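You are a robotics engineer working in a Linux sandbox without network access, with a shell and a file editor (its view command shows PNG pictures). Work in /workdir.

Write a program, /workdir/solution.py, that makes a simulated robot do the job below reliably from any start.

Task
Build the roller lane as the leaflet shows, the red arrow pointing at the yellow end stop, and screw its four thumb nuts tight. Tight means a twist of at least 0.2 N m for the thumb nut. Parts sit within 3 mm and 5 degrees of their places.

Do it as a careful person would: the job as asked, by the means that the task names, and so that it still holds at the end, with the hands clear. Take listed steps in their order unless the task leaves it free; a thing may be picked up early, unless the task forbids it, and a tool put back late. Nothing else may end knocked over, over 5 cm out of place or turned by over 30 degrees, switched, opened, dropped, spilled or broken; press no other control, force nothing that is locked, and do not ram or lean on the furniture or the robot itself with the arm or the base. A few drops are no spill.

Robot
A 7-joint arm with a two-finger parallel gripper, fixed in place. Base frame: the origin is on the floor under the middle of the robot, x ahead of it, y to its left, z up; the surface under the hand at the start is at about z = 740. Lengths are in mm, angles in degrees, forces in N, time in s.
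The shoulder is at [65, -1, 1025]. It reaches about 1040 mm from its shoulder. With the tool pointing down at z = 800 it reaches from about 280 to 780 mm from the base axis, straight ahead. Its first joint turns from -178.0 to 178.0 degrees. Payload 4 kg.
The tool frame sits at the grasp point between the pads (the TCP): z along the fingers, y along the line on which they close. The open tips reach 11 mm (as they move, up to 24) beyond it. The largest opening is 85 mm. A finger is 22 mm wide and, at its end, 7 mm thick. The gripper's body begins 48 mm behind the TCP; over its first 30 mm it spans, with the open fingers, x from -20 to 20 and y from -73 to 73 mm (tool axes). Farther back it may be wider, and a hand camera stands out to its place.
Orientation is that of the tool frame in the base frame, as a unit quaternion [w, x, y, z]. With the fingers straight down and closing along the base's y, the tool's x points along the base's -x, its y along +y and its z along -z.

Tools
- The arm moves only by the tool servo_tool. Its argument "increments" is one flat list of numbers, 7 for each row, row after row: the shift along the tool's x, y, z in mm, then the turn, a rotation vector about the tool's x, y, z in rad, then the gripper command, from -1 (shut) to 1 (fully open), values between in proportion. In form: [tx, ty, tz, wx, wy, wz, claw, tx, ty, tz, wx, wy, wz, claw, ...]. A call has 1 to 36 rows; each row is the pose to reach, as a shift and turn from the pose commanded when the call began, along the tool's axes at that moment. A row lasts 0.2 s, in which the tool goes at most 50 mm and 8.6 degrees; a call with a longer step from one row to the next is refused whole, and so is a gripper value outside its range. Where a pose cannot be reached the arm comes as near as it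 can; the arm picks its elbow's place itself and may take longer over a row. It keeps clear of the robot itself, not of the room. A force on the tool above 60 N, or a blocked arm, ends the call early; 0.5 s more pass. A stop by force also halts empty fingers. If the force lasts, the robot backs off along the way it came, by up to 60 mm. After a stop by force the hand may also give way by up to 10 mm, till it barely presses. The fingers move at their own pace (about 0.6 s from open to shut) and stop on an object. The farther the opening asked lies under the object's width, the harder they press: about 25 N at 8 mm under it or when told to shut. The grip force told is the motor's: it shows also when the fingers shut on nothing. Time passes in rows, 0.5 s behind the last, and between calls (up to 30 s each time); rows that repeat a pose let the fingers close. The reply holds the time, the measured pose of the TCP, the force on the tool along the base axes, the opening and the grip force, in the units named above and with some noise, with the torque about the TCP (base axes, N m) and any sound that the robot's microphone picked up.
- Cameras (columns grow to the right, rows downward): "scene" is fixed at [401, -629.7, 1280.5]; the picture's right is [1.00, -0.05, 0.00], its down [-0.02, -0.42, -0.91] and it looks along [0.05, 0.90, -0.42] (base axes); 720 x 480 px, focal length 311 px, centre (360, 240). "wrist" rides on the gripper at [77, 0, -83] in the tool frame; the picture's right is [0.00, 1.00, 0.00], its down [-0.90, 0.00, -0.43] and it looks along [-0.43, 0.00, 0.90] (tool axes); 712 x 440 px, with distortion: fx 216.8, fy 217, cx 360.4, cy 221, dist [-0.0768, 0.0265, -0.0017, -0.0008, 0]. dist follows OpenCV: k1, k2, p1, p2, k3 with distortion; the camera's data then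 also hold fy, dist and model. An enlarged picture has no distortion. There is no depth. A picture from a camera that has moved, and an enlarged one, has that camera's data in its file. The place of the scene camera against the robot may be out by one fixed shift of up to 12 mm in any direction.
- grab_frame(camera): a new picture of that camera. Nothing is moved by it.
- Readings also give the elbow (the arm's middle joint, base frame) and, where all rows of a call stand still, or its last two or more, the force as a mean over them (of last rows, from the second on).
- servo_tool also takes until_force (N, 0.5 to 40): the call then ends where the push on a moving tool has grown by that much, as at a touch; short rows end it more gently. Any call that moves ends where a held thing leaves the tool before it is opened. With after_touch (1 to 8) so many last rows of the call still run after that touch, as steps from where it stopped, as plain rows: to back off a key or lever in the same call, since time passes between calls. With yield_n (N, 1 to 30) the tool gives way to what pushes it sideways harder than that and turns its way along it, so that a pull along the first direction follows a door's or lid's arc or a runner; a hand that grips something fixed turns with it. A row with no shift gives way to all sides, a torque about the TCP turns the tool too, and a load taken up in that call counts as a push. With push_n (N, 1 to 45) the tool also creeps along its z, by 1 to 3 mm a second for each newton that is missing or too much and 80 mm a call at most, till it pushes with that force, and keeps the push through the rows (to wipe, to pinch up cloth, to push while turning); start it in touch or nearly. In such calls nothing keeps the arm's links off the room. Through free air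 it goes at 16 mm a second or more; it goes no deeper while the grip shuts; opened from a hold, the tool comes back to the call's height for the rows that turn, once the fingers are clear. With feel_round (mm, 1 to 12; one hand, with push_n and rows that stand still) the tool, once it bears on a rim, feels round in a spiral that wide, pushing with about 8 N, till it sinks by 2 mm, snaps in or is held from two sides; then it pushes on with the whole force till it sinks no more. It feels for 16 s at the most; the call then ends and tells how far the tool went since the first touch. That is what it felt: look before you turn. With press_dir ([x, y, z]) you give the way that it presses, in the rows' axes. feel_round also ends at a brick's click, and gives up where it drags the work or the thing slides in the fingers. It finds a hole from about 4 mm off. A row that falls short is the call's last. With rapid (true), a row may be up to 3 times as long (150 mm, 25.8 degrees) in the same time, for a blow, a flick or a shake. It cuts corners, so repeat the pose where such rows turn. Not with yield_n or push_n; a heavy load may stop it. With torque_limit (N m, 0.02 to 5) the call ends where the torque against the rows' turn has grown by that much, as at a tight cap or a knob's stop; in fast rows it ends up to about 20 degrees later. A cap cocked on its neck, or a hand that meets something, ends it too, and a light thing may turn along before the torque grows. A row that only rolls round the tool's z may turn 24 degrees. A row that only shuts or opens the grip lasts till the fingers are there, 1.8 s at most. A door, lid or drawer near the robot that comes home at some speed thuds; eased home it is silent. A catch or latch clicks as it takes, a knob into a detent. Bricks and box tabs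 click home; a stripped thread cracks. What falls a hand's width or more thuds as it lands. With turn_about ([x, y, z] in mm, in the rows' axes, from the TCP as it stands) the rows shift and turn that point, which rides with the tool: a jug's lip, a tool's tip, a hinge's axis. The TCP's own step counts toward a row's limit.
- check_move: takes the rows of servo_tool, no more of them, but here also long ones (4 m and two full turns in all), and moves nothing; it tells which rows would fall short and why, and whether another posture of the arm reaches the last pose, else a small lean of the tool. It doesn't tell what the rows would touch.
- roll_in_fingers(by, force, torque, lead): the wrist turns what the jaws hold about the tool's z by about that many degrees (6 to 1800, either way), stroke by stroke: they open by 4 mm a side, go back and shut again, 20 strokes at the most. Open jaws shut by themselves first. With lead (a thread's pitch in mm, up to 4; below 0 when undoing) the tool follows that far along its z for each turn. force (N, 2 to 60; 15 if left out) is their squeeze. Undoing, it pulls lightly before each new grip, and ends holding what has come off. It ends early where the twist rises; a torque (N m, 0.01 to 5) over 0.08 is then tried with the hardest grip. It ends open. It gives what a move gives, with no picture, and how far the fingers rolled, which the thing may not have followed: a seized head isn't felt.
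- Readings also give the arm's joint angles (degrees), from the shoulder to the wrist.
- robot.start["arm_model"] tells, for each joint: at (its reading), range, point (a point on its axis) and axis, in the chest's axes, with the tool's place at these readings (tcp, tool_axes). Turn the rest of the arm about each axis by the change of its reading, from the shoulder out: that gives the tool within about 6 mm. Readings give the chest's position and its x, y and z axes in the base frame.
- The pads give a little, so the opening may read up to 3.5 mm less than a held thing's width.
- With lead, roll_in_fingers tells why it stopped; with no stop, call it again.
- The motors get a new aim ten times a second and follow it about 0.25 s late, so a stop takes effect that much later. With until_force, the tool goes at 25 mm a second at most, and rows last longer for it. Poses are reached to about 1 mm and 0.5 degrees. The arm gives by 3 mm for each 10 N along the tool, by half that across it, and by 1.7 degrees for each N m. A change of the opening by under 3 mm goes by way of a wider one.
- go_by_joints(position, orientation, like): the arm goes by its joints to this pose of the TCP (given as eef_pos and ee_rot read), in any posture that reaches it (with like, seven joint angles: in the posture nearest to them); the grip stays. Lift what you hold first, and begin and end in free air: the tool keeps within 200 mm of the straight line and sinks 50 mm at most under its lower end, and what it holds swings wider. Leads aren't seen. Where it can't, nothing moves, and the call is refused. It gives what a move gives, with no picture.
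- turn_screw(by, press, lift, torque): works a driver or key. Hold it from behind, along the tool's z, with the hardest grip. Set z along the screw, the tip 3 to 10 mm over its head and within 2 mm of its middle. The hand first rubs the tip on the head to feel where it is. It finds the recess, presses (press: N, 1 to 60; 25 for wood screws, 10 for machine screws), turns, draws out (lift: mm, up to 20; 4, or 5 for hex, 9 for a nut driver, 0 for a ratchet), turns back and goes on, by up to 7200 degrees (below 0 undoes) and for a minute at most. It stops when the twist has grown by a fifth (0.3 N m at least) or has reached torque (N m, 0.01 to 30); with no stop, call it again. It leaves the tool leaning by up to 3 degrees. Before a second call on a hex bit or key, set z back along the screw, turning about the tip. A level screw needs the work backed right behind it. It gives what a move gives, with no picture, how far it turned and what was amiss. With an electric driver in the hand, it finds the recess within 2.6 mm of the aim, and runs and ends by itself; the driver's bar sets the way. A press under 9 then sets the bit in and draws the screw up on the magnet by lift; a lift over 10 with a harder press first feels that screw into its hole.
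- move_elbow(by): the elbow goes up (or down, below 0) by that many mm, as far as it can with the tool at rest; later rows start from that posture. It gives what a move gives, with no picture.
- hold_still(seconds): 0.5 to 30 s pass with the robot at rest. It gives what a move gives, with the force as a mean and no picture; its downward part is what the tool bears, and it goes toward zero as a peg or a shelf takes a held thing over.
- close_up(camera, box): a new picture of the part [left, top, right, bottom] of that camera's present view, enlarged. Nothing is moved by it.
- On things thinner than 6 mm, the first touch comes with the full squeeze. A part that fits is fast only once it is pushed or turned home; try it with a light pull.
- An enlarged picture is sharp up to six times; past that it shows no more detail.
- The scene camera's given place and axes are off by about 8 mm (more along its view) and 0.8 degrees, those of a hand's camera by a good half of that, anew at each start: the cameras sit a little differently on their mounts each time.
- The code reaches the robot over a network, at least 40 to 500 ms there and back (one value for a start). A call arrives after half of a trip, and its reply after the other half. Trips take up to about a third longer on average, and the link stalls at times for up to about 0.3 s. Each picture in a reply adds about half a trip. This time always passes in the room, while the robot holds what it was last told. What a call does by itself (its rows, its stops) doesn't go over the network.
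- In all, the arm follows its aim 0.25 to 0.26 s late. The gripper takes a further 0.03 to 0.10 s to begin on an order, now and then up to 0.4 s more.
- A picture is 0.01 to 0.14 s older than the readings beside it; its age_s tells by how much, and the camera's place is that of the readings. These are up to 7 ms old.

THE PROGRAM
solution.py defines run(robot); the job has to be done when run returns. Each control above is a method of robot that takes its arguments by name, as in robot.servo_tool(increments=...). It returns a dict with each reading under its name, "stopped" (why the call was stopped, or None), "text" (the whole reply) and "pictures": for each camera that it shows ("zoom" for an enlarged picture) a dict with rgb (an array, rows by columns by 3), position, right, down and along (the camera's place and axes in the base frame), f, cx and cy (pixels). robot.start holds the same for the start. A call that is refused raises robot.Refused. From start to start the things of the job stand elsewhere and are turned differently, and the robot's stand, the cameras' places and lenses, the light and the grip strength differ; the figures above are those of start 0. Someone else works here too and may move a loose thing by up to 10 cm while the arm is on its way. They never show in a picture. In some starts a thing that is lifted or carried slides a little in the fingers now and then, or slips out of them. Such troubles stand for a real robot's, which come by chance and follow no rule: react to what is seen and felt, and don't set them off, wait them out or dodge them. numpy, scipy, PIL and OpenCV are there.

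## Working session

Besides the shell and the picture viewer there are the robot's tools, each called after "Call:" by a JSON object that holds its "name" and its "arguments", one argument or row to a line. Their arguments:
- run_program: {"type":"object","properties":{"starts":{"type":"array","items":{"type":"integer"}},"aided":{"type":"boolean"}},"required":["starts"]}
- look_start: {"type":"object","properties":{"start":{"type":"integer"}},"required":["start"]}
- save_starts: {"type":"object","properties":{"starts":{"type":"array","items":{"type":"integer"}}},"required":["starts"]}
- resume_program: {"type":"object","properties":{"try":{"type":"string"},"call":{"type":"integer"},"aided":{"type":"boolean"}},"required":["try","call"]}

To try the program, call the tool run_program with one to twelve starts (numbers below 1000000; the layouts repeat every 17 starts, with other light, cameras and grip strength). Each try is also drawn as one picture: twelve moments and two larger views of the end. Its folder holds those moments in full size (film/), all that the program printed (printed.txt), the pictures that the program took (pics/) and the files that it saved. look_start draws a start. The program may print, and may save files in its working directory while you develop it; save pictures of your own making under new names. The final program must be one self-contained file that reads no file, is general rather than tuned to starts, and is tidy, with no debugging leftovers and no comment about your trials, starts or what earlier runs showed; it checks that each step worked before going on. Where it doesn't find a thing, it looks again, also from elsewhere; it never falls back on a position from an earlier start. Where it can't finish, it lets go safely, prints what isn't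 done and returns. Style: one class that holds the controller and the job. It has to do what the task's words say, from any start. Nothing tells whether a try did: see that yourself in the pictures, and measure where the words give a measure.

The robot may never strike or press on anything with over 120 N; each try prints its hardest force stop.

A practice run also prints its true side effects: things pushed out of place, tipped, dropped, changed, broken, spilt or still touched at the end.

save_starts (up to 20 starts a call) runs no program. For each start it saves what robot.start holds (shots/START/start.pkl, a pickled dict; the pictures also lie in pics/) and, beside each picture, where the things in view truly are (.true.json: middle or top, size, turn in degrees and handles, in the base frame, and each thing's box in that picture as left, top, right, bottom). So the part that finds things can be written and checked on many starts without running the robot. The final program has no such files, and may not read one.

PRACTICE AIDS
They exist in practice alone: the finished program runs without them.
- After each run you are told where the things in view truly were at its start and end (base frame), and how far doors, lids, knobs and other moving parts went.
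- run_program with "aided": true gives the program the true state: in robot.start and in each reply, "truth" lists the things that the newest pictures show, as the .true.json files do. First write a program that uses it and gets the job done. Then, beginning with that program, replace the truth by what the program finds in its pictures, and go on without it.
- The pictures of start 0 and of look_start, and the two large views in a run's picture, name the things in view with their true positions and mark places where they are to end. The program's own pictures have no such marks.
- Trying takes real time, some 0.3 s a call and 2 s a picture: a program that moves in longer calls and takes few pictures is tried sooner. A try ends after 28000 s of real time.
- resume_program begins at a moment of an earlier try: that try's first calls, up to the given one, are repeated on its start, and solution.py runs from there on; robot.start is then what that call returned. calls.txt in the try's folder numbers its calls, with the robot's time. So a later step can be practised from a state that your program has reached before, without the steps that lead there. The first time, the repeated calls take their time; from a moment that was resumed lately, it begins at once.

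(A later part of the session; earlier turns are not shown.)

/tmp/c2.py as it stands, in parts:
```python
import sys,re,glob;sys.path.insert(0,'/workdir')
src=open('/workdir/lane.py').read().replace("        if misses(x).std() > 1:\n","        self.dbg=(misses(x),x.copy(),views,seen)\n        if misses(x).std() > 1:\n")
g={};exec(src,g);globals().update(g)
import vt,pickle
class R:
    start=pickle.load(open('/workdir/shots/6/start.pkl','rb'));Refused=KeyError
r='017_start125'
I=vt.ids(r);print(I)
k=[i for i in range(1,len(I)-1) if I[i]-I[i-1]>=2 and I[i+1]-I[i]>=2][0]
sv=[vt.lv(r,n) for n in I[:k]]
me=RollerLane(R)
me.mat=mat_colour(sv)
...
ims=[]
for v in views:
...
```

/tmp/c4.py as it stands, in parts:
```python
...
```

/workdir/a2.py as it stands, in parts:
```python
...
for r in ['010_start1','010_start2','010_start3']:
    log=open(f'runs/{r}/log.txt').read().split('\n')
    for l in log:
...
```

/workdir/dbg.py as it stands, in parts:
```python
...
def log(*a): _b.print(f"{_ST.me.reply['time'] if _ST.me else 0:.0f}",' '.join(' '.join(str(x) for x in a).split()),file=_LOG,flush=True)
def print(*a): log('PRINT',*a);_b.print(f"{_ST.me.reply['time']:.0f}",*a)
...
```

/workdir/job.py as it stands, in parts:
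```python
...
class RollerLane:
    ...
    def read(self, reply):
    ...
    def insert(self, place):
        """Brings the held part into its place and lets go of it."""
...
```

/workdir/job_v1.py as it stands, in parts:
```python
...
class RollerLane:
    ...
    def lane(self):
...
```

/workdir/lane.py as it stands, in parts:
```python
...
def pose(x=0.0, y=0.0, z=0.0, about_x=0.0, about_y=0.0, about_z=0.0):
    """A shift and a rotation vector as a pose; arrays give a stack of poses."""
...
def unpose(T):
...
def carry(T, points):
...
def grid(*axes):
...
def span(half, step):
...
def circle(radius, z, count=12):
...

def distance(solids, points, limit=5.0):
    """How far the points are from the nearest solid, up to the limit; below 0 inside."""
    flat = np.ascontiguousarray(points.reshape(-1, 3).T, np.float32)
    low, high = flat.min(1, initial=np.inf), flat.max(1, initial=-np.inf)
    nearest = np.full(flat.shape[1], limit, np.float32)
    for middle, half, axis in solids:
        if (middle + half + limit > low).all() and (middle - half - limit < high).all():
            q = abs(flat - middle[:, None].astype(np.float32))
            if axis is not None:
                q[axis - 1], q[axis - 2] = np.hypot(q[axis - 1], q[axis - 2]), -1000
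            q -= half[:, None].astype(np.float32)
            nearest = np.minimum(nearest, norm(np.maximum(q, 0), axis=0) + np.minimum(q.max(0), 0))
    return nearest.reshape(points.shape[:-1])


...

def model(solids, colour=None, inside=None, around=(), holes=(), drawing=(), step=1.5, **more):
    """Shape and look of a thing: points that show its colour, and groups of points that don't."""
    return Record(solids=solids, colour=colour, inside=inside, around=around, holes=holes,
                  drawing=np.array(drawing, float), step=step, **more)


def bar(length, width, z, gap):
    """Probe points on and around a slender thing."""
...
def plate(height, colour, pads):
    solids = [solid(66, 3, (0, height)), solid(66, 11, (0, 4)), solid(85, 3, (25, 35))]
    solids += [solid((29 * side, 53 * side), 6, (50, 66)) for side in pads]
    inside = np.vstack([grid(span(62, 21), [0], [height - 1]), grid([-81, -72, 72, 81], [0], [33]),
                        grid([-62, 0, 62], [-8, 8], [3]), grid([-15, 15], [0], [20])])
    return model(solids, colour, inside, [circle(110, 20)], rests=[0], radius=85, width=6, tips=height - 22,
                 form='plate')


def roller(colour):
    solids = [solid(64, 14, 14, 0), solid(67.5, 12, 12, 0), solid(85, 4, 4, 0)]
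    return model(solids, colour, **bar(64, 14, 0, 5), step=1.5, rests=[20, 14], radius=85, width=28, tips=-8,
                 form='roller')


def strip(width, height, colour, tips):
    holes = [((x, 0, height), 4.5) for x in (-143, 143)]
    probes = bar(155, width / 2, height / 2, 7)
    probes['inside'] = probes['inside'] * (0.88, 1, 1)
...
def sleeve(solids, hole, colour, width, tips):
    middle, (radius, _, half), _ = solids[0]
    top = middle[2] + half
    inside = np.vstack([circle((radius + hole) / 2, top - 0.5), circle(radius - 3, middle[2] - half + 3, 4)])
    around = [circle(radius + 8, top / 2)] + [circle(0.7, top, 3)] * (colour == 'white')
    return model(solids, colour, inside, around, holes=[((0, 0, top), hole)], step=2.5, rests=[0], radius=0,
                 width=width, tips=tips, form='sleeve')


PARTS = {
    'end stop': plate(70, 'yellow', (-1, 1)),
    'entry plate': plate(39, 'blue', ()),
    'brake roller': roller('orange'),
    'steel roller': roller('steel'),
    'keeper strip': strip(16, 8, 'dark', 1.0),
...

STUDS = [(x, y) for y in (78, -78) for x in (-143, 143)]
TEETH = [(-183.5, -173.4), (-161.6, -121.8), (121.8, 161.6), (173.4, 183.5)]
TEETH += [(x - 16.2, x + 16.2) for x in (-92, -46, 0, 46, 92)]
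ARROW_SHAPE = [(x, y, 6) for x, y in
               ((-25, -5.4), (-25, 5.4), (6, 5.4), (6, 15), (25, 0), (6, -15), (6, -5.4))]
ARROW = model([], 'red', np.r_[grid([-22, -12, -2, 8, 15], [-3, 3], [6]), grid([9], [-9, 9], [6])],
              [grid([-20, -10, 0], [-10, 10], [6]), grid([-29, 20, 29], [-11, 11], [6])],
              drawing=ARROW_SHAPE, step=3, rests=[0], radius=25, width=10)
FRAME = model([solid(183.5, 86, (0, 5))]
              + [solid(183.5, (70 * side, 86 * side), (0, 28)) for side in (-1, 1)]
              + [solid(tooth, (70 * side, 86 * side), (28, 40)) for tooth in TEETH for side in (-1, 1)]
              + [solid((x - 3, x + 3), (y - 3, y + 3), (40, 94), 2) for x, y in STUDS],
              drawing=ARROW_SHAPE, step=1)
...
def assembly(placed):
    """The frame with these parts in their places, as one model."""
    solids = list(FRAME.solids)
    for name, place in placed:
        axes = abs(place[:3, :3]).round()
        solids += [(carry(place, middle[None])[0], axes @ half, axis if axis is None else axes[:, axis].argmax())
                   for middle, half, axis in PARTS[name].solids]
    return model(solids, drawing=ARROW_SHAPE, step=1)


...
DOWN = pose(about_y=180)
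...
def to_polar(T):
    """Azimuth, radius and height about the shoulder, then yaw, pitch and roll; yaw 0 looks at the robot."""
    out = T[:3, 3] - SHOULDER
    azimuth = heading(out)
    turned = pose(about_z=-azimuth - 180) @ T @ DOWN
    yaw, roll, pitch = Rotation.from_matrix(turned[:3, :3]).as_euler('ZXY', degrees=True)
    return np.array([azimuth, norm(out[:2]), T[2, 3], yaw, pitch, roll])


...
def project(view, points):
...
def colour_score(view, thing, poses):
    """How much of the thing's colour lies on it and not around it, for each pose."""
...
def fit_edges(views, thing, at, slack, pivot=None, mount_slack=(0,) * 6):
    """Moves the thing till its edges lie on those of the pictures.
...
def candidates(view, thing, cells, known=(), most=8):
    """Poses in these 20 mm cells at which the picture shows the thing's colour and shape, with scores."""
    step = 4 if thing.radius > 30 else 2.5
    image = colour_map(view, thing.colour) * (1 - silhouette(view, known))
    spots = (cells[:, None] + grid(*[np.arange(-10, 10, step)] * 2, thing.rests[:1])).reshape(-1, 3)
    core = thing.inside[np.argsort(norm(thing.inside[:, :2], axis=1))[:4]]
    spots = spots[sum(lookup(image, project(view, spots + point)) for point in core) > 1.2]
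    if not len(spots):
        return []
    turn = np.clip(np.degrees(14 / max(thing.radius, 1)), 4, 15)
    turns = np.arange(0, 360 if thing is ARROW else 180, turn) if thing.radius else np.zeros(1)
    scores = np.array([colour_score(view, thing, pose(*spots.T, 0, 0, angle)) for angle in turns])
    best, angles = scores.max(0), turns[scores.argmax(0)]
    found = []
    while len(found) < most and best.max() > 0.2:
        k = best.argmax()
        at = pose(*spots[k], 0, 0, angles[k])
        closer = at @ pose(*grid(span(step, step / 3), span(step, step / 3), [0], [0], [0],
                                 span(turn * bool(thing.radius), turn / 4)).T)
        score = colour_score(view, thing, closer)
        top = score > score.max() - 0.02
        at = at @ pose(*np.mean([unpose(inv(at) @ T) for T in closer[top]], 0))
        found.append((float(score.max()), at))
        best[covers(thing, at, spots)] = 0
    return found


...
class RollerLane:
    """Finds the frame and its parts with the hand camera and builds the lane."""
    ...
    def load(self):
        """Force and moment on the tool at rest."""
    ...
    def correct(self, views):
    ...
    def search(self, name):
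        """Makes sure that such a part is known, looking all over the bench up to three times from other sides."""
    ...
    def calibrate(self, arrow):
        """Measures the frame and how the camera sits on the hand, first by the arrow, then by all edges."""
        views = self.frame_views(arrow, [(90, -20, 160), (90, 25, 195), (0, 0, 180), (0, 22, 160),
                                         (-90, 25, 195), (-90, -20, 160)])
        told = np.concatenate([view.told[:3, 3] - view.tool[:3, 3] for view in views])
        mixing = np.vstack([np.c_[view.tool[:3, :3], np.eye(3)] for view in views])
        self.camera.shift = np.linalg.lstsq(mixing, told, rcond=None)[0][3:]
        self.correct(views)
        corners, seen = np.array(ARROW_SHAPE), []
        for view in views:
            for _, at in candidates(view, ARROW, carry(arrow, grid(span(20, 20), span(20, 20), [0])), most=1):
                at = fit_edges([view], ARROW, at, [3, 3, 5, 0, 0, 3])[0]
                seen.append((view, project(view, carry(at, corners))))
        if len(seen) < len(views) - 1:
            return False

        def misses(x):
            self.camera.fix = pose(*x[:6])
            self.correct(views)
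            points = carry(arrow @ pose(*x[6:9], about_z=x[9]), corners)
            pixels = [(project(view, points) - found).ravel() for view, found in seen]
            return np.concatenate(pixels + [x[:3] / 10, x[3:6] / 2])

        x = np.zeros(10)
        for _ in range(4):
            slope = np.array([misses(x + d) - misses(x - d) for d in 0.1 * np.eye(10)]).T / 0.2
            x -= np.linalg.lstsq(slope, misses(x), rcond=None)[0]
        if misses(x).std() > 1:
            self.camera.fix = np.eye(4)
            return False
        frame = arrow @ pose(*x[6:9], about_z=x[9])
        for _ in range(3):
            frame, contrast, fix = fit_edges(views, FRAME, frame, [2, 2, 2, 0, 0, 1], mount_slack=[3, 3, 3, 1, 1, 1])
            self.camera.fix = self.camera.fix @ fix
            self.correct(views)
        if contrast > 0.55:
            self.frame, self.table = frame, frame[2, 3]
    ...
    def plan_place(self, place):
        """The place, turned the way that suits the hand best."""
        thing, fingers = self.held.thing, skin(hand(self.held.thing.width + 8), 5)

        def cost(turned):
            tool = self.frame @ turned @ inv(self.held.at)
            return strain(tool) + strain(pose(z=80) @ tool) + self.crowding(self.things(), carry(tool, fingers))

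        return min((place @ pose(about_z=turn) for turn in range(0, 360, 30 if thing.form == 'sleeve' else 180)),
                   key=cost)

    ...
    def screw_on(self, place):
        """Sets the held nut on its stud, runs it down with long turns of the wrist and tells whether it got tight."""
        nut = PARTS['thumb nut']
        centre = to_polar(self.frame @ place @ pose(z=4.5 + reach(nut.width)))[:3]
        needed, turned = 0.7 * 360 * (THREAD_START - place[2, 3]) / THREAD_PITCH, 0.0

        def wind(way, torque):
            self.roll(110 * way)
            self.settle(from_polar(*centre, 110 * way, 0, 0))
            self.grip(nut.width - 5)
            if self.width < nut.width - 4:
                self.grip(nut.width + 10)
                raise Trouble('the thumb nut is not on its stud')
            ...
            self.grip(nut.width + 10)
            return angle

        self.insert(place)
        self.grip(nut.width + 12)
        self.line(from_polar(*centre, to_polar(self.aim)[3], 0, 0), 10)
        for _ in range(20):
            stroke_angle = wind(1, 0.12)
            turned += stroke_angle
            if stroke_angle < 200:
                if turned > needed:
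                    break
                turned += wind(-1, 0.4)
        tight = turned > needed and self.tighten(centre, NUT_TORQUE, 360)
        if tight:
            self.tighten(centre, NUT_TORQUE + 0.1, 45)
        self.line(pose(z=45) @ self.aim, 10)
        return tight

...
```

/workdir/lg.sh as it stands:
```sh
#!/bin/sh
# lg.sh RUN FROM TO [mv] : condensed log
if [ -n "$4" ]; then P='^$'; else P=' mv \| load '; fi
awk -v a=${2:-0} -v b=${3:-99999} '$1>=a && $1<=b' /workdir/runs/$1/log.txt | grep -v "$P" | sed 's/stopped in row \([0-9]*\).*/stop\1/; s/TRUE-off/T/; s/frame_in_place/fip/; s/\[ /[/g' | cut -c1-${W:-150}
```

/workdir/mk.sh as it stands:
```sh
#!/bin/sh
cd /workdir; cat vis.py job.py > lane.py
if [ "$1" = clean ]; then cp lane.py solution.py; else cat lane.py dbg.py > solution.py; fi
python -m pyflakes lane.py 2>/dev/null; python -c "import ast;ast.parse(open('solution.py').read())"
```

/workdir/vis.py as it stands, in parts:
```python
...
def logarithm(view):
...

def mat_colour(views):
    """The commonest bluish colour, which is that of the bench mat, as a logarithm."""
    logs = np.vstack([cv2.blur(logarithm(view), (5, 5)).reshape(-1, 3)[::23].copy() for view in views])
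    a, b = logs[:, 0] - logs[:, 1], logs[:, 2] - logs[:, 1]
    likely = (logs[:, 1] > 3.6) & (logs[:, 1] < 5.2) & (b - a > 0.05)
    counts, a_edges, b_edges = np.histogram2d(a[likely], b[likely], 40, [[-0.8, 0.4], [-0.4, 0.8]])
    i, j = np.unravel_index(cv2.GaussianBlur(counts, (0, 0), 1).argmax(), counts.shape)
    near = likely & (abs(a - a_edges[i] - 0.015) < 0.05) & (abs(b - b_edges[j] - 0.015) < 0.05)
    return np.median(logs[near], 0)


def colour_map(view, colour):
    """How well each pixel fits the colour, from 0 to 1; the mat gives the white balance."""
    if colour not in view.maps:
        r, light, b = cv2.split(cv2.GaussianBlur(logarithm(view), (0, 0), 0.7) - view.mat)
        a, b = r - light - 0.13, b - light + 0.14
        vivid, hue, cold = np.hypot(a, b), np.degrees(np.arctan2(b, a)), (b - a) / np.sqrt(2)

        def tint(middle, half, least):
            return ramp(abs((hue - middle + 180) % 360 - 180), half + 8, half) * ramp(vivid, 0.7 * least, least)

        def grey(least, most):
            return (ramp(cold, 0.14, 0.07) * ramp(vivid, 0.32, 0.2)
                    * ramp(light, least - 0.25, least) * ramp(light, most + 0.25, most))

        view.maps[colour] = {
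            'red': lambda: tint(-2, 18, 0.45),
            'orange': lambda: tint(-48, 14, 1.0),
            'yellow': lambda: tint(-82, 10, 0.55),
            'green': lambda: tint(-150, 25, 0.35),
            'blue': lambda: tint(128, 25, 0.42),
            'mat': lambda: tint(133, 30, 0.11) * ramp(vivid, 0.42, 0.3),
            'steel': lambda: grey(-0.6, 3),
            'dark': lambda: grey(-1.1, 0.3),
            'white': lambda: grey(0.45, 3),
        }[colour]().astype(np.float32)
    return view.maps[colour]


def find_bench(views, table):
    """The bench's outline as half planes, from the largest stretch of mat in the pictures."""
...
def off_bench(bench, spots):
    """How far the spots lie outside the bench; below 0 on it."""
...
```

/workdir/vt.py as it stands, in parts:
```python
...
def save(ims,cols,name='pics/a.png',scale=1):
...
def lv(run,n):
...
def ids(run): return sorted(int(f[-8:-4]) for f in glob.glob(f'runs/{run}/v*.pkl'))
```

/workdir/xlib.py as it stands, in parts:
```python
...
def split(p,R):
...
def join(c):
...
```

```bash
cd /workdir && cat >> /tmp/c4.py <<'E'
me.camera.fix=np.eye(4);me.correct(views)
g_=pose(483.7,366.6,740,about_z=-43.9)
for v in views:
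    c=candidates(v,ARROW,carry(g_,grid(span(20,20),span(20,20),[0])),most=2)
    f=fit_edges([v],ARROW,c[0][1],[3,3,5,0,0,3])
    print([(round(s,2),unpose(a).round(1)[[0,1,5]]) for s,a in c],unpose(f[0]).round(1),round(f[1],2))
E
python /tmp/c4.py | tail -n 6
```

```text
[(1.0, array([472.1, 370.2, -45.5]))] [472.7 369.  736.1   0.    0.  -45.5] 0.79
[(0.83, array([466.6, 371.2, 135. ]))] [468.9 369.2 740.6   0.    0.  135. ] 0.33
[(1.0, array([478.8, 373.3, -45. ]))] [477.9 373.  737.2   0.    0.  -45.2] 0.81
[(1.0, array([478.1, 373.5, -45.3]))] [477.5 373.5 737.8   0.    0.  -45.1] 0.81
[(1.0, array([484.2, 367.8, -44.7]))] [483.7 368.1 738.9   0.    0.  -45.2] 0.78
[(1.0, array([483.6, 364.5, -44.6]))] [482.  365.9 737.    0.    0.  -45.4] 0.79
```

```bash
cd /workdir && cp job.py job_v4.py && cp vis.py vis_v4.py && python - <<'E'
s=open('vis.py').read()
old=s[s.index('def mat_colour'):s.index('def colour_map')]
new='''def mat_colour(views):
    """The bluest of the common colours, which is that of the bench mat, as a logarithm."""
    logs = np.vstack([cv2.blur(logarithm(view), (5, 5)).reshape(-1, 3)[::23].copy() for view in views])
    logs = logs[(logs[:, 1] > 3.6) & (logs[:, 1] < 5.3)]
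    tints = logs[:, ::2] - logs[:, 1:2]
    counts, a, b = np.histogram2d(*tints.T, 40, [[-0.8, 0.4], [-0.6, 0.6]])
    counts = cv2.GaussianBlur(counts, (0, 0), 1)
    peaks = np.argwhere((counts == cv2.dilate(counts, np.ones((3, 3)))) & (counts >= 0.15 * counts.max()))
    i, j = max(peaks, key=lambda peak: peak[1] - peak[0])
    return np.median(logs[(abs(tints - (a[i], b[j]) - 0.015) < 0.05).all(1)], 0)


'''
open('vis.py','w').write(s.replace(old,new))
E
cat > /tmp/m.py <<'E'
import sys;sys.path.insert(0,'/workdir')
from vt import *
for r in [r[5:] for r in sorted(glob.glob('runs/01[027]_*'))]:
    I=ids(r); V=[lv(r,n) for n in I[:9]]
    o=[mat_colour(V[:k]) for k in (3,6,9)]+[lv(r,I[-1]).mat]
    for v in V:v.mat=o[2]
    b=find_bench(V[::3],740)
    sp=grid(span(1200,20),span(1200,20),[740])
    print(r[-3:],*[np.round([m[0]-m[1],m[2]-m[1],m[1]],2) for m in o],(off_bench(b,sp)<0).sum()*4)
E
python /tmp/m.py | sed 's/  */ /g'; grep -h -B0 "LOST" runs/0{10,12,17}*/log.txt; for r in 012_start106 012_start109 017_start129 017_start131 017_start135; do echo $r; grep -B7 "LOST\|slipped" runs/$r/log.txt | grep -v "locate\|plan" | cut -c1-120 | head -8; done
```

```text
rt1 [-0.06 0.05 4.57] [-0.06 0.05 4.45] [-0.06 0.05 4.47] [-0.06 0.05 4.46] 8124
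rt2 [-0.14 0.11 4.9 ] [-0.14 0.11 4.76] [-0.14 0.11 4.76] [-0.14 0.1 4.79] 8384
rt3 [-0.09 0.08 4.68] [-0.09 0.08 4.65] [-0.09 0.08 4.67] [-0.08 0.08 4.68] 8132
102 [-0.18 0.13 4.6 ] [-0.18 0.13 4.59] [-0.18 0.13 4.6 ] [-0.18 0.13 4.61] 7976
105 [-0.14 0.08 5. ] [-0.14 0.08 5.01] [-0.15 0.08 4.99] [-0.14 0.08 5. ] 8152
106 [-0.1 0.06 4.7 ] [-0.1 0.06 4.77] [-0.1 0.07 4.77] [-0.1 0.06 4.81] 8904
107 [-0.08 0.08 4.64] [-0.08 0.08 4.64] [-0.07 0.08 4.62] [-0.07 0.08 4.61] 8628
108 [-0.1 0.09 4.43] [-0.1 0.09 4.41] [-0.1 0.09 4.4 ] [-0.1 0.09 4.41] 7896
109 [-0.16 0.16 4.52] [-0.16 0.16 4.55] [-0.16 0.16 4.54] [-0.16 0.16 4.55] 8128
111 [-0.12 0.07 4.62] [-0.12 0.07 4.59] [-0.12 0.07 4.56] [-0.12 0.07 4.58] 7948
112 [-0.13 0.09 4.78] [-0.13 0.09 4.74] [-0.13 0.09 4.78] [-0.13 0.09 4.78] 8356
113 [-0.1 0.06 4.6 ] [-0.1 0.06 4.6 ] [-0.1 0.06 4.58] [-0.1 0.06 4.59] 8356
114 [-0.15 0.08 4.66] [-0.15 0.08 4.68] [-0.15 0.08 4.65] [-0.15 0.08 4.64] 8408
116 [-0.08 0.08 4.7 ] [-0.08 0.07 4.76] [-0.08 0.07 4.74] [-0.08 0.08 4.76] 8272
118 [-0.04 0.03 4.66] [-0.04 0.03 4.63] [-0.04 0.03 4.64] [-0.05 0.04 4.58] 8512
119 [ 0. -0.02 4.75] [-0. -0.02 4.74] [-0. -0.02 4.74] [-0.54 0.51 3.72] 6792
120 [-0.09 0.06 4.6 ] [-0.09 0.06 4.63] [-0.09 0.06 4.64] [-0.09 0.06 4.64] 8420
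121 [-0.1 0.1 4.59] [-0.1 0.1 4.59] [-0.1 0.1 4.59] [-0.1 0.1 4.61] 7928
123 [-0.11 0.11 4.6 ] [-0.11 0.11 4.61] [-0.12 0.11 4.64] [-0.12 0.11 4.64] 8432
125 [-0.03 0.04 4.53] [-0.03 0.04 4.53] [-0.03 0.04 4.54] [-0.03 0.04 4.52] 7904
127 [-0.11 0.05 4.66] [-0.11 0.04 4.58] [-0.11 0.04 4.61] [-0.11 0.05 4.62] 8688
129 [-0.04 -0. 4.7 ] [-0.04 0. 4.72] [-0.04 0. 4.72] [-0.06 0.01 4.69] 10032
131 [-0.11 0.11 4.62] [-0.11 0.11 4.62] [-0.12 0.11 4.6 ] [-0.11 0.11 4.61] 8252
132 [-0.08 0.03 4.44] [-0.08 0.03 4.45] [-0.09 0.03 4.46] [-0.09 0.03 4.46] 8756
133 [-0.1 0.07 4.67] [-0.1 0.07 4.67] [-0.1 0.07 4.69] [-0.1 0.07 4.69] 8492
134 [-0.1 0.12 4.62] [-0.11 0.12 4.66] [-0.11 0.12 4.68] [-0.11 0.12 4.68] 8108
135 [-0.09 0.08 4.45] [-0.09 0.08 4.45] [-0.09 0.08 4.44] [-0.09 0.08 4.44] 8336
289 LOST at [ 422.2 -289.2 804.9] from [ 422.3 -290. 759.8] call 185
--
329 LOST at [559.8 245.8 875.6] from [624.3 179.5 759.7] call 208
--
1400 LOST at [ 394.7 -173.9 865.2] from [323.8 18.8 739.4] call 724
--
118 LOST at [479.8 263.7 852.3] from [-80.1 693.1 739.4] call 53
--
364 LOST at [749.5 291.5 803.5] from [760.1 289.8 759.6] call 248
012_start106
281 mv 3 [ 422.2 -290. 821.3] miss [-0.8 -0.1 -1.8 0. 0.2 0. ] True F [0.0, 0.4, 0.4] [-0.03, 0.0, -0.02] w 40.1 [-26 37
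283 mv 2 [ 422.3 -290. 804.3] miss [-0.5 0.5 0.5 -0.2 0. -0.5] True F [0.3, -0.8, -0.2] [0.03, 0.03, 0.02] w 40.1 [-26 3
284 mv 1 [ 422.3 -290. 804.3] miss [ 0.1 -0.3 0.4 -0.2 0. 0. ] True F [0.2, 0.0, 0.2] [0.02, -0.01, -0.01] w 40.1 [-26 3
286 mv 6 [ 422.3 -290. 776.3] miss [ 0.1 -1.3 0.1 -0.2 0. 0. ] True F [0.6, 0.9, 0.1] [-0.01, -0.02, 0.0] w 40.1 [-27 42
289 LOST at [ 422.2 -289.2 804.9] from [ 422.3 -290. 759.8] call 185
289 mv 4 [ 423.1 -290.3 821.2] miss [-0.4 1.3 -0.2 0.2 -0.4 0. ] None F [0.2, -0.5, 0.9] [0.0, -0.02, 0.0] w 0.0 [-26 37
289 PRINT the steel roller slipped out of the fingers
012_start109
320 mv 3 [624.3 179.4 821.1] miss [-0.3 0.9 1.2 0. -0.3 0.4] True F [0.7, -1.0, 0.3] [-0.03, 0.01, 0.02] w 39.6 [ 33 53 
322 mv 2 [624.3 179.5 804.1] miss [-0.1 -0.1 -0. -0. 0.3 -0.1] True F [-0.7, -0.2, 0.2] [-0.01, -0.01, -0.03] w 39.6 [ 3
324 mv 6 [624.3 179.5 776.1] miss [-0.1 0.5 0.2 0.1 0.3 -0.1] True F [-0.2, -0.2, 0.0] [-0.03, 0.01, 0.0] w 39.6 [ 32 56
327 mv 4 [624. 179.3 821. ] miss [ 0.8 -0.3 -0.9 -0.2 -0.4 -0. ] True F [-0.1, 0.3, -1.3] [-0.02, 0.04, -0.02] w 27.7 [ 
327 ! servo_tool stopped in row 8: the held thing left the tool; the commanded pose is []
329 LOST at [559.8 245.8 875.6] from [624.3 179.5 759.7] call 208
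329 mv 16 [437.9 321.2 840.6] miss [ 37.4 138.7 -51.9 0. 0. 52.9] None F [-0.6, 2.6, -0.8] [-0.19, -0.05, 0.04] w 0.0 [ 
329 PRINT the steel roller slipped out of the fingers
017_start129
1390 mv 3 [328.2 18.7 813.4] miss [ 1. -0.3 1.1 -0.1 0.1 -0.1] True F [-0.1, -0.4, -0.7] [0.03, 0.01, 0.02] w 38.8 [ 8 2
1392 mv 2 [328.1 18.8 796.4] miss [-0.6 0.9 0.9 -0.1 0.2 -0.2] True F [1.1, 0.2, 0.8] [-0.03, -0.04, -0.02] w 38.8 [ 8 2
1393 mv 1 [328.1 18.8 796.4] miss [-0.4 -0.6 -0.2 0.2 -0.2 -0.2] True F [-0.4, -0.3, 0.1] [-0.05, -0.02, -0.01] w 38.8 [
1395 mv 6 [328.1 18.8 768.4] miss [ 0.9 0.4 -1.7 0. -0.1 0.2] True F [0.1, -0.1, -0.3] [-0.02, -0.04, -0.02] w 38.8 [ 7 
1398 mv 4 [328.9 18.5 814.5] miss [0.1 1. 0. 0. 0.1 0.1] True F [-0.1, 0.7, 0.2] [-0.01, -0.02, 0.02] w 26.9 [ 8 26 6 12
1398 ! servo_tool stopped in row 10: the held thing left the tool; the commanded pose is ['heard: thud']
1400 LOST at [ 394.7 -173.9 865.2] from [323.8 18.8 739.4] call 724
1400 mv 9 [ 399.7 -200.1 895. ] miss [-11.7 -20.7 1.2 -0.5 -0.1 -2.8] None F [-1.8, -1.1, 1.1] [0.11, -0.13, -0.02] w 0.
017_start131
105 mv 3 [-76.9 684.9 856.9] miss [ 0.9 0.3 -1.4 0.1 0. 0. ] True F [0.1, 0.1, -0.6] [0.03, -0.01, -0.01] w 32.6 [101 57
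107 mv 2 [-77.8 687.2 840.1] miss [ 0.3 0.8 0.3 -0.1 -0. 0.1] True F [0.2, 0.1, -0.1] [-0.02, 0.02, 0.0] w 32.1 [102 59 
109 mv 6 [-79.2 690.9 812.3] miss [-0.3 -1.1 -0.5 -0.1 -0. 0.1] True F [0.4, 0.1, 0.2] [-0.01, 0.01, 0.01] w 32.6 [102 6
112 mv 4 [-77.4 685.6 857.4] miss [-0.7 0.5 -0.1 -0. -0. 0. ] True F [-0.5, 0.3, -1.9] [-0.02, 0.02, -0.01] w 6.1 [102 5
112 ! servo_tool stopped in row 26: the held thing left the tool; the commanded pose is []
118 LOST at [479.8 263.7 852.3] from [-80.1 693.1 739.4] call 53
118 mv 26 [477.4 261.9 883.9] miss [ 3.1 0.4 -42.9 0.1 -0.2 -0. ] None F [-0.3, -0.1, -4.1] [-0.05, 0.08, 0.0] w 0.2 [31
118 PRINT the end stop slipped out of the fingers
017_start135
357 mv 3 [745.7 292.1 821.3] miss [ 3.1 -1.1 -2.2 -0.2 0.2 0.2] True F [-1.3, 0.3, -0.7] [0.02, 0.01, 0.0] w 39.6 [ 31 6
358 mv 2 [749.2 291.7 804.7] miss [-0.4 -0.5 2.1 0.1 -0.3 -0.2] True F [0.3, 0.1, -0.5] [0.06, 0.01, 0.0] w 39.6 [ 31 67
359 mv 1 [749.2 291.7 804.7] miss [-0.5 -0.6 -1. 0.1 0.1 0.1] True F [-0.2, -0.1, -0.1] [-0.02, 0.01, 0.02] w 39.6 [ 32 
361 mv 6 [755.4 291. 777.4] miss [-1.6 0.5 1.4 0.1 0.1 0.1] True F [0.6, -0.3, 0.1] [0.02, -0.05, 0.04] w 39.6 [ 31 70 2
364 LOST at [749.5 291.5 803.5] from [760.1 289.8 759.6] call 248
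364 mv 4 [744.3 292.8 819.6] miss [-0.9 -0.5 -0.4 -0. 0. 0. ] None F [-0.7, -0.1, 0.0] [0.0, 0.02, -0.04] w 0.1 [ 32 65 
364 PRINT the steel roller slipped out of the fingers
```

```bash
cd /workdir && W=170 ./lg.sh 017_start129 1398 1700 | head -40; W=170 ./lg.sh 017_start131 112 200 | head -20; grep DROP runs/016*/log.txt | cut -c1-170 | head -70 | awk '{$1=$1};1' | cut -c1-140 | head -5; cat exp5.py
```

```text
1398 ! servo_tool stop10
1400 LOST at [394.7 -173.9 865.2] from [323.8 18.8 739.4] call 724
1400 PRINT the thumb nut slipped out of the fingers
1402 look_around [362. -79.] ()
1404 parts 727 0s 239 {'thu': [[339, -30]]}
1404 PICK thumb nut call 729
1408 locate [731] 0.68 0.69 [339.3 -29.9 739.4 0. ] moved [0.6 -0.3 0. 0. ]
1408 plan (165, 0, 0) 39 3
1410 locate [731, 733] 0.57 0.66 [339.4 -30. 739.4 0. ] moved [0.1 -0.1 0. 0. ]
1420 fip 739 True 0.72 [-0.1 -0.3 0.1]
1422 hold 741 0.53 ('APPLIED', array([0. , -0. , -2.7, 0. , -0. , -0. ])) w 26.1
1428 lowered [6.] [0.2 0.2 3.2 0.1 -0.1 0.3] 3s
112 ! servo_tool stop26
118 LOST at [479.8 263.7 852.3] from [-80.1 693.1 739.4] call 53
118 PRINT the end stop slipped out of the fingers
119 look_around [200. 478.] ()
122 parts 56 0s 183 {'ent': [[796, 34]], 'bra': [[684, 222], [587, 107]], 'ste': [[619, 145], [652, 184], [554, 69], [716, 260]], 'kee': [[165, 585], [197, 549]], 'spa': 
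122 look_around [240. 480.] ((0, -45, 45, -90, 90), 0)
124 parts 60 0s 183 {'ent': [[796, 34]], 'bra': [[684, 222], [587, 107]], 'ste': [[619, 145], [652, 184], [554, 69], [716, 260]], 'kee': [[165, 585], [197, 549]], 'spa': 
124 look_around [0. 480.] ((0, -45, 45, -90, 90), 0)
128 parts 64 0s 183 {'ent': [[796, 34]], 'bra': [[684, 222], [587, 107]], 'ste': [[619, 145], [652, 184], [554, 69], [716, 260]], 'kee': [[165, 585], [197, 549]], 'spa': 
128 look_around [240. 240.] ((0, -45, 45, -90, 90), 0)
132 parts 68 0s 183 {'ent': [[796, 34]], 'bra': [[684, 222], [587, 107]], 'ste': [[619, 145], [652, 184], [554, 69], [716, 260]], 'kee': [[165, 585], [197, 549]], 'spa': 
132 look_around [240. 720.] ((0, -45, 45, -90, 90), 0)
137 parts 72 0s 183 {'ent': [[796, 34]], 'bra': [[684, 222], [587, 107]], 'ste': [[619, 145], [652, 184], [554, 69], [716, 260]], 'kee': [[165, 585], [197, 549]], 'spa': 
137 look_around [480. 480.] ((0, -45, 45, -90, 90), 0)
141 parts 76 0s 183 {'ent': [[796, 34]], 'bra': [[684, 222], [587, 107]], 'ste': [[619, 145], [652, 184], [554, 69], [716, 260]], 'kee': [[165, 585], [197, 549]], 'spa': 
141 look_around [0. 720.] ((0, -45, 45, -90, 90), 0)
146 parts 80 0s 183 {'ent': [[796, 34]], 'bra': [[684, 222], [587, 107]], 'ste': [[619, 145], [652, 184], [554, 69], [716, 260]], 'kee': [[165, 585], [197, 549]], 'spa': 
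146 look_around [480. 240.] ((0, -45, 45, -90, 90), 0)
152 parts 84 0s 183 {'ent': [[796, 34]], 'bra': [[684, 222], [587, 107]], 'ste': [[619, 145], [652, 184], [554, 69], [716, 260]], 'kee': [[165, 585], [197, 549]], 'spa': 
152 look_around [480. 720.] ((0, -45, 45, -90, 90), 0)
runs/016_start102/log.txt:102 DROP end stop 48 59 [ -3. -34. -26.] 94 6
runs/016_start102/log.txt:128 DROP entry plate 71 77 [ 17. -9. -12.] 103 75
runs/016_start102/log.txt:148 DROP steel roller 71 96 [ 1. -1. 0.] 0 90
runs/016_start102/log.txt:166 DROP brake roller 53 113 [ 2. -0. 0.] 0 89
runs/016_start102/log.txt:189 DROP keeper strip 61 132 [2. 1. 0.] 0 90

def run(robot):
    me=_ST.me=Dbg(_Rob(robot));rng=np.random.default_rng(int(abs(me.tool[1,3])*10))
    try:
        me.get_bearings()
        for name in ['end stop','entry plate','steel roller','brake roller','keeper strip','guide rail','spacer','spacer','thumb nut']:
            try:
                if not me.loose[name]:continue
                me.pick(name);h=rng.uniform(0,35);o=me.held.origin;t=me.held.thing
                tilt=np.array([rng.normal()*2,rng.normal()*3])
                me.line(pose(z=h)@me.aim@pose(about_x=tilt[0],about_y=tilt[1]));me.held=None
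                me.grip(t.width+4);me.load();me.opening=70.;me.line(pose(z=65-h)@me.aim);v=me.look_at(t,o,60)
                x=_tr(name,_mid(t,o))
                log('DROP',name,round(45+h),v.id,x and (inv(o)[:3,:3]@(x['centre']-_mid(t,o))).round(),x and x.get('tilt'),x and round((x.get('yaw',0)-heading(o[:,0]))%90))
                n=len(me.loose[name]);me.look_around(o[:2,3]);log('REFOUND',name,len(me.loose[name])-n)
                me.loose[name]=[a for a in me.loose[name] if norm(a[:2,3]-o[:2,3])>20] or me.loose[name]
            except me.troubles as e: log('ERR',e);me.held=None;me.grip(60);me.rise()
        me.withdraw()
    except Exception: log(_tb.format_exc());raise
```

```bash
cd /workdir && grep -h DROP runs/016*/log.txt /dev/null | wc -l; for r in runs/016*; do echo -n "${r#runs/016_start}: "; grep DROP $r/log.txt | awk '{printf "%s v%s t%s | ", substr($3,1,3), ($3=="spacer"?$5:$6), $(NF-1)}'; echo; done; cat > /tmp/v.py <<'E'
import sys;sys.path.insert(0,'/workdir')
from vt import *
ims=[lv('017_start129',n).rgb for n in (731,733,741)]+[lv('017_start129',n).rgb for n in [i for i in ids('017_start129') if 690<i<724][-3:]]
save(ims,3,scale=0.7)
E
python /tmp/v.py
```

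```text
71
102: end v59 t94 | ent v77 t103 | ste v96 t0 | bra v113 t0 | kee v132 t0 | gui v149 t0 | spa v168 t0 | spa v186 t0 | thu v205 tNone | 
105: end v59 t94 | ent v79 t103 | ste v96 t0 | bra v115 t0 | kee v133 t0 | gui v152 t0 | spa v169 tNone | spa v186 t0 | thu v205 tNone | 
106: end v59 t0 | ent v78 t103 | ste v97 t18 | bra v115 t36 | kee v133 t0 | gui v152 t0 | spa v171 t90 | spa v188 t0 | thu v205 tNone | 
107: end v59 t69 | ste v82 t5 | bra v99 t0 | kee v117 t0 | gui v134 t0 | spa v151 t90 | spa v169 t0 | thu v188 tNone | 
109: end v57 t94 | ent v74 t0 | ste v91 t0 | bra v108 t0 | kee v125 t0 | gui v142 t0 | spa v159 t90 | spa v178 t90 | thu v195 tNone | 
111: end v59 t0 | ent v76 t0 | ste v93 t0 | bra v111 t0 | kee v128 t0 | gui v146 t0 | spa v165 t90 | spa v182 t90 | thu v203 tNone | 
112: end v59 t0 | ent v78 t0 | ste v95 t18 | bra v112 t0 | kee v129 t0 | gui v146 t0 | spa v163 t90 | spa v182 t90 | thu v199 tNone | 
113: end v59 t94 | ent v76 t0 | ste v93 t0 | bra v110 t0 | kee v127 t0 | gui v144 t0 | spa v161 t90 | spa v178 t90 | thu v195 tNone | 
```

View /workdir/pics/a.png

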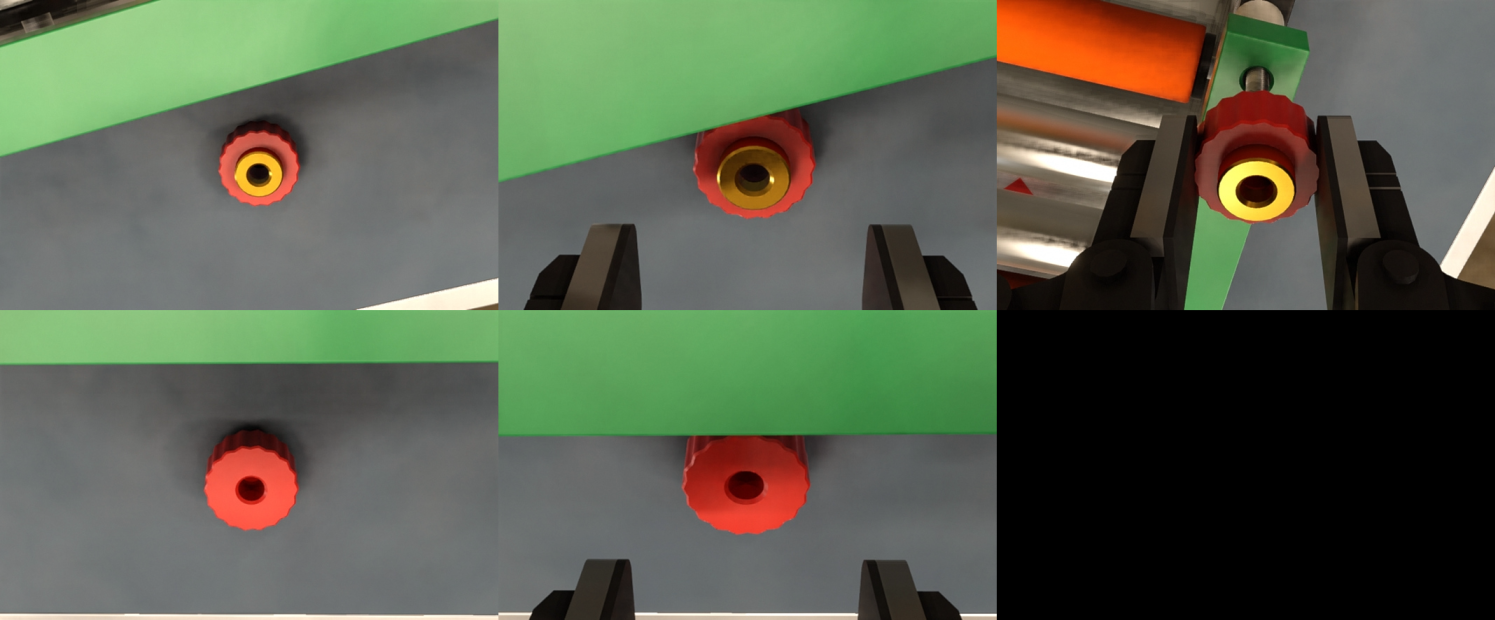

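```bash
cd /workdir
python - <<'E'
s=open('vis.py').read()
s=s.replace("""rests=[0], radius=85, width=6, tips=height - 22,
                 form='plate')
""","""rests=[0], radius=85, width=6, tips=height - 22,
                 form='plate')


def flat_plate(upright):
    \"\"\"The plate on its face, with its foot towards -y.\"\"\"
    half, tab = upright.solids[0][1][2], 30 - upright.solids[0][1][2]
    inside = np.vstack([grid(span(62, 31), span(half - 3, half), [0]), grid([-81, -72, 72, 81], [tab], [0])])
    around = [grid(span(60, 30), [-half - 10], [0]), grid(span(60, 30), [half + 7], [0]),
              grid([-78, 78], [tab - 14, tab + 13], [0]), grid([-93, 93], [tab], [0])]
    return model(turned(upright.solids, pose(y=-half, about_x=-90)), upright.colour, inside, around, rests=[8],
                 radius=85, width=2 * half, tips=-5, form='flat', turns=360)
""")
s=s.replace('''def model(solids, colour=None, inside=None, around=(), holes=(), drawing=(), step=1.5, **more):
    """Shape and look of a thing: points that show its colour, and groups of points that don't."""
    return Record(solids=solids, colour=colour, inside=inside, around=around, holes=holes,
                  drawing=np.array(drawing, float), step=step, **more)
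''','''def model(solids, colour=None, inside=None, around=(), holes=(), drawing=(), step=1.5, turns=180, **more):
    """Shape and look of a thing: points that show its colour, and groups of points that don't."""
    return Record(solids=solids, colour=colour, inside=inside, around=around, holes=holes,
                  drawing=np.array(drawing, float), step=step, turns=turns, **more)
''')
s=s.replace('''def distance(solids, points, limit=5.0):''','''def turned(solids, T):
    """The solids shifted, and turned by right angles."""
    axes = abs(T[:3, :3]).round()
    return [(carry(T, middle[None])[0], axes @ half, axis if axis is None else axes[:, axis].argmax())
            for middle, half, axis in solids]


def distance(solids, points, limit=5.0):''')
old=s[s.index("    solids = list(FRAME.solids)\n"):s.index("    return model(solids, drawing=ARROW_SHAPE, step=1)")]
s=s.replace(old,"    solids = FRAME.solids + [one for name, place in placed for one in turned(PARTS[name].solids, place)]\n")
s=s.replace("""                 width=width, tips=tips, form='sleeve')
""","""                 width=width, tips=tips, form='sleeve', turns=1)


def lying_sleeve(upright):
    \"\"\"The spacer or nut on its side, with its lower end towards -x.\"\"\"
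    middle, (radius, _, half), _ = upright.solids[0]
    return model(turned(upright.solids, pose(-middle[2], about_y=90)), upright.colour, **bar(half + 1, radius, 0, 5),
                 step=2.5, rests=[radius], radius=half, width=upright.width, tips=2 - radius, form='lying', turns=360)


def upturned_nut(upright):
    \"\"\"The nut with its brass boss on top.\"\"\"
    return model(turned(upright.solids, pose(z=16, about_x=180)), 'red', circle(10.8, 11),
                 [circle(21, 6), circle(5.5, 16)], holes=[((0, 0, 16), 3.6)], step=2.5, rests=[0], radius=0,
                 width=upright.width, tips=2, form='sleeve', turns=1)
""")
s=s.replace("""
STUDS = [(x, y)""","""
# The ways in which each part may lie after a fall, the right way first.
LIES = {name: [part] for name, part in PARTS.items()}
for kind, lie in (('end stop', flat_plate), ('entry plate', flat_plate), ('spacer', lying_sleeve),
                  ('thumb nut', lying_sleeve), ('thumb nut', upturned_nut)):
    LIES[kind].append(lie(PARTS[kind]))

STUDS = [(x, y)""")
s=s.replace("drawing=ARROW_SHAPE, step=3, rests=[0], radius=25, width=10)","drawing=ARROW_SHAPE, step=3, rests=[0], radius=25, width=10, turns=360)")
s=s.replace("    turns = np.arange(0, 360 if thing is ARROW else 180, turn) if thing.radius else np.zeros(1)\n","    turns = np.arange(0, thing.turns, turn)\n")
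open('vis.py','w').write(s)

s=open('job.py').read()
old=s[s.index("        corners, seen = np.array(ARROW_SHAPE), []"):s.index("        def misses(x):")]
new='''        cells = carry(arrow, grid(span(20, 20), span(20, 20), [0]))
        guesses = [guess for view in views for guess in candidates(view, ARROW, cells, most=1)]
        arrow = max(guesses, key=lambda guess: guess[0], default=(0, arrow))[1]
        corners, near, seen = np.array(ARROW_SHAPE), arrow @ pose(*grid(span(20, 1), span(20, 1), [0]).T), []
        for view in views:
            score = colour_score(view, ARROW, near)
            at = near[score > score.max() - 0.02].mean(0)
            at, contrast, _ = fit_edges([view], ARROW, at, [3, 3, 5, 0, 0, 3])
            if contrast > 0.55:
                seen.append((view, project(view, carry(at, corners))))
        if len(seen) < len(views) - 2:
            return False

'''
s=s.replace(old,new)
s=s.replace("min((place @ pose(about_z=turn)","min((place @ pose(about_z=turn)").replace("        def cost(turned):\n            tool = self.frame @ turned @","        def cost(option):\n            tool = self.frame @ option @")
s=s.replace("    turned = pose(about_z=-azimuth","    turned = pose(about_z=-azimuth")
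open('job.py','w').write(s)
s=open('vis.py').read()
s=s.replace("""    turned = pose(about_z=-azimuth - 180) @ T @ DOWN
    yaw, roll, pitch = Rotation.from_matrix(turned[:3, :3])""","""    facing = pose(about_z=-azimuth - 180) @ T @ DOWN
    yaw, roll, pitch = Rotation.from_matrix(facing[:3, :3])""")
open('vis.py','w').write(s)
E
sed -i 's/needed, turned = /needed, wound = /; s/turned += /wound += /; s/if turned > needed/if wound > needed/; s/tight = turned > needed/tight = wound > needed/' job.py; ./mk.sh; cat > /tmp/c.py <<'E'
import sys,re,glob;sys.path.insert(0,'/workdir')
src=open('/workdir/lane.py').read().replace("        if misses(x).std() > 1:\n","        self.dbg=(misses(x),x.copy(),views,len(seen))\n        if misses(x).std() > 1:\n")
g={};exec(src,g);globals().update(g)
import vt,pickle
from multiprocessing import Pool
class R:
    start=pickle.load(open('/workdir/shots/6/start.pkl','rb'));Refused=KeyError
def one(r):
    m=re.search(r'calibrate.*\(\[(.*?), (.*?), .*?\], (.*?)\)',open(f'runs/{r}/log.txt').read())
    if not m:return r
    I=vt.ids(r);k=[i for i in range(1,len(I)-1) if I[i]-I[i-1]>=2 and I[i+1]-I[i]>=2 and I[i+2]-I[i+1]>=2][0]
    views=[vt.lv(r,n) for n in I[k:k+6]]
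    rng=np.random.default_rng(int(r[-3:]));o=rng.uniform(-10,10,2)
    me=RollerLane(R);me.frame_views=lambda *a:views;ok=me.calibrate(pose(float(m[1])+o[0],float(m[2])+o[1],740,about_z=float(m[3])+180*rng.integers(2)))
    if not hasattr(me,'dbg'):return r+' nodbg'
    e,x,_,n=me.dbg
    return f"{r[-3:]} {ok} n{n} std {e.std():.2f} {(unpose(me.frame)[[0,1,2,5]]-[float(m[1]),float(m[2]),740,float(m[3])]).round(1)};"
with Pool(2) as p:
    for l in p.map(one,[r[5:] for r in sorted(glob.glob('runs/01[27]_*'))]):print(' '.join(l.split()),end=' ')
E
python /tmp/c.py; cp runs/017_start131/film.png pics/a.png
```

```text
multiprocessing.pool.RemoteTraceback: 
"""
Traceback (most recent call last):
  File "/tmp/c.py", line 11, in one
    I=vt.ids(r);k=[i for i in range(1,len(I)-1) if I[i]-I[i-1]>=2 and I[i+1]-I[i]>=2 and I[i+2]-I[i+1]>=2][0]
                                                                                         ~^^^^^
IndexError: list index out of range
"""

The above exception was the direct cause of the following exception:

Traceback (most recent call last):
  File "/tmp/c.py", line 19, in <module>
    for l in p.map(one,[r[5:] for r in sorted(glob.glob('runs/01[27]_*'))]):print(' '.join(l.split()),end=' ')
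             ~~~~~^^^^^^^^^^^^^^^^^^^^^^^^^^^^^^^^^^^^^^^^^^^^^^^^^^^^^^^^^
IndexError: list index out of range
```

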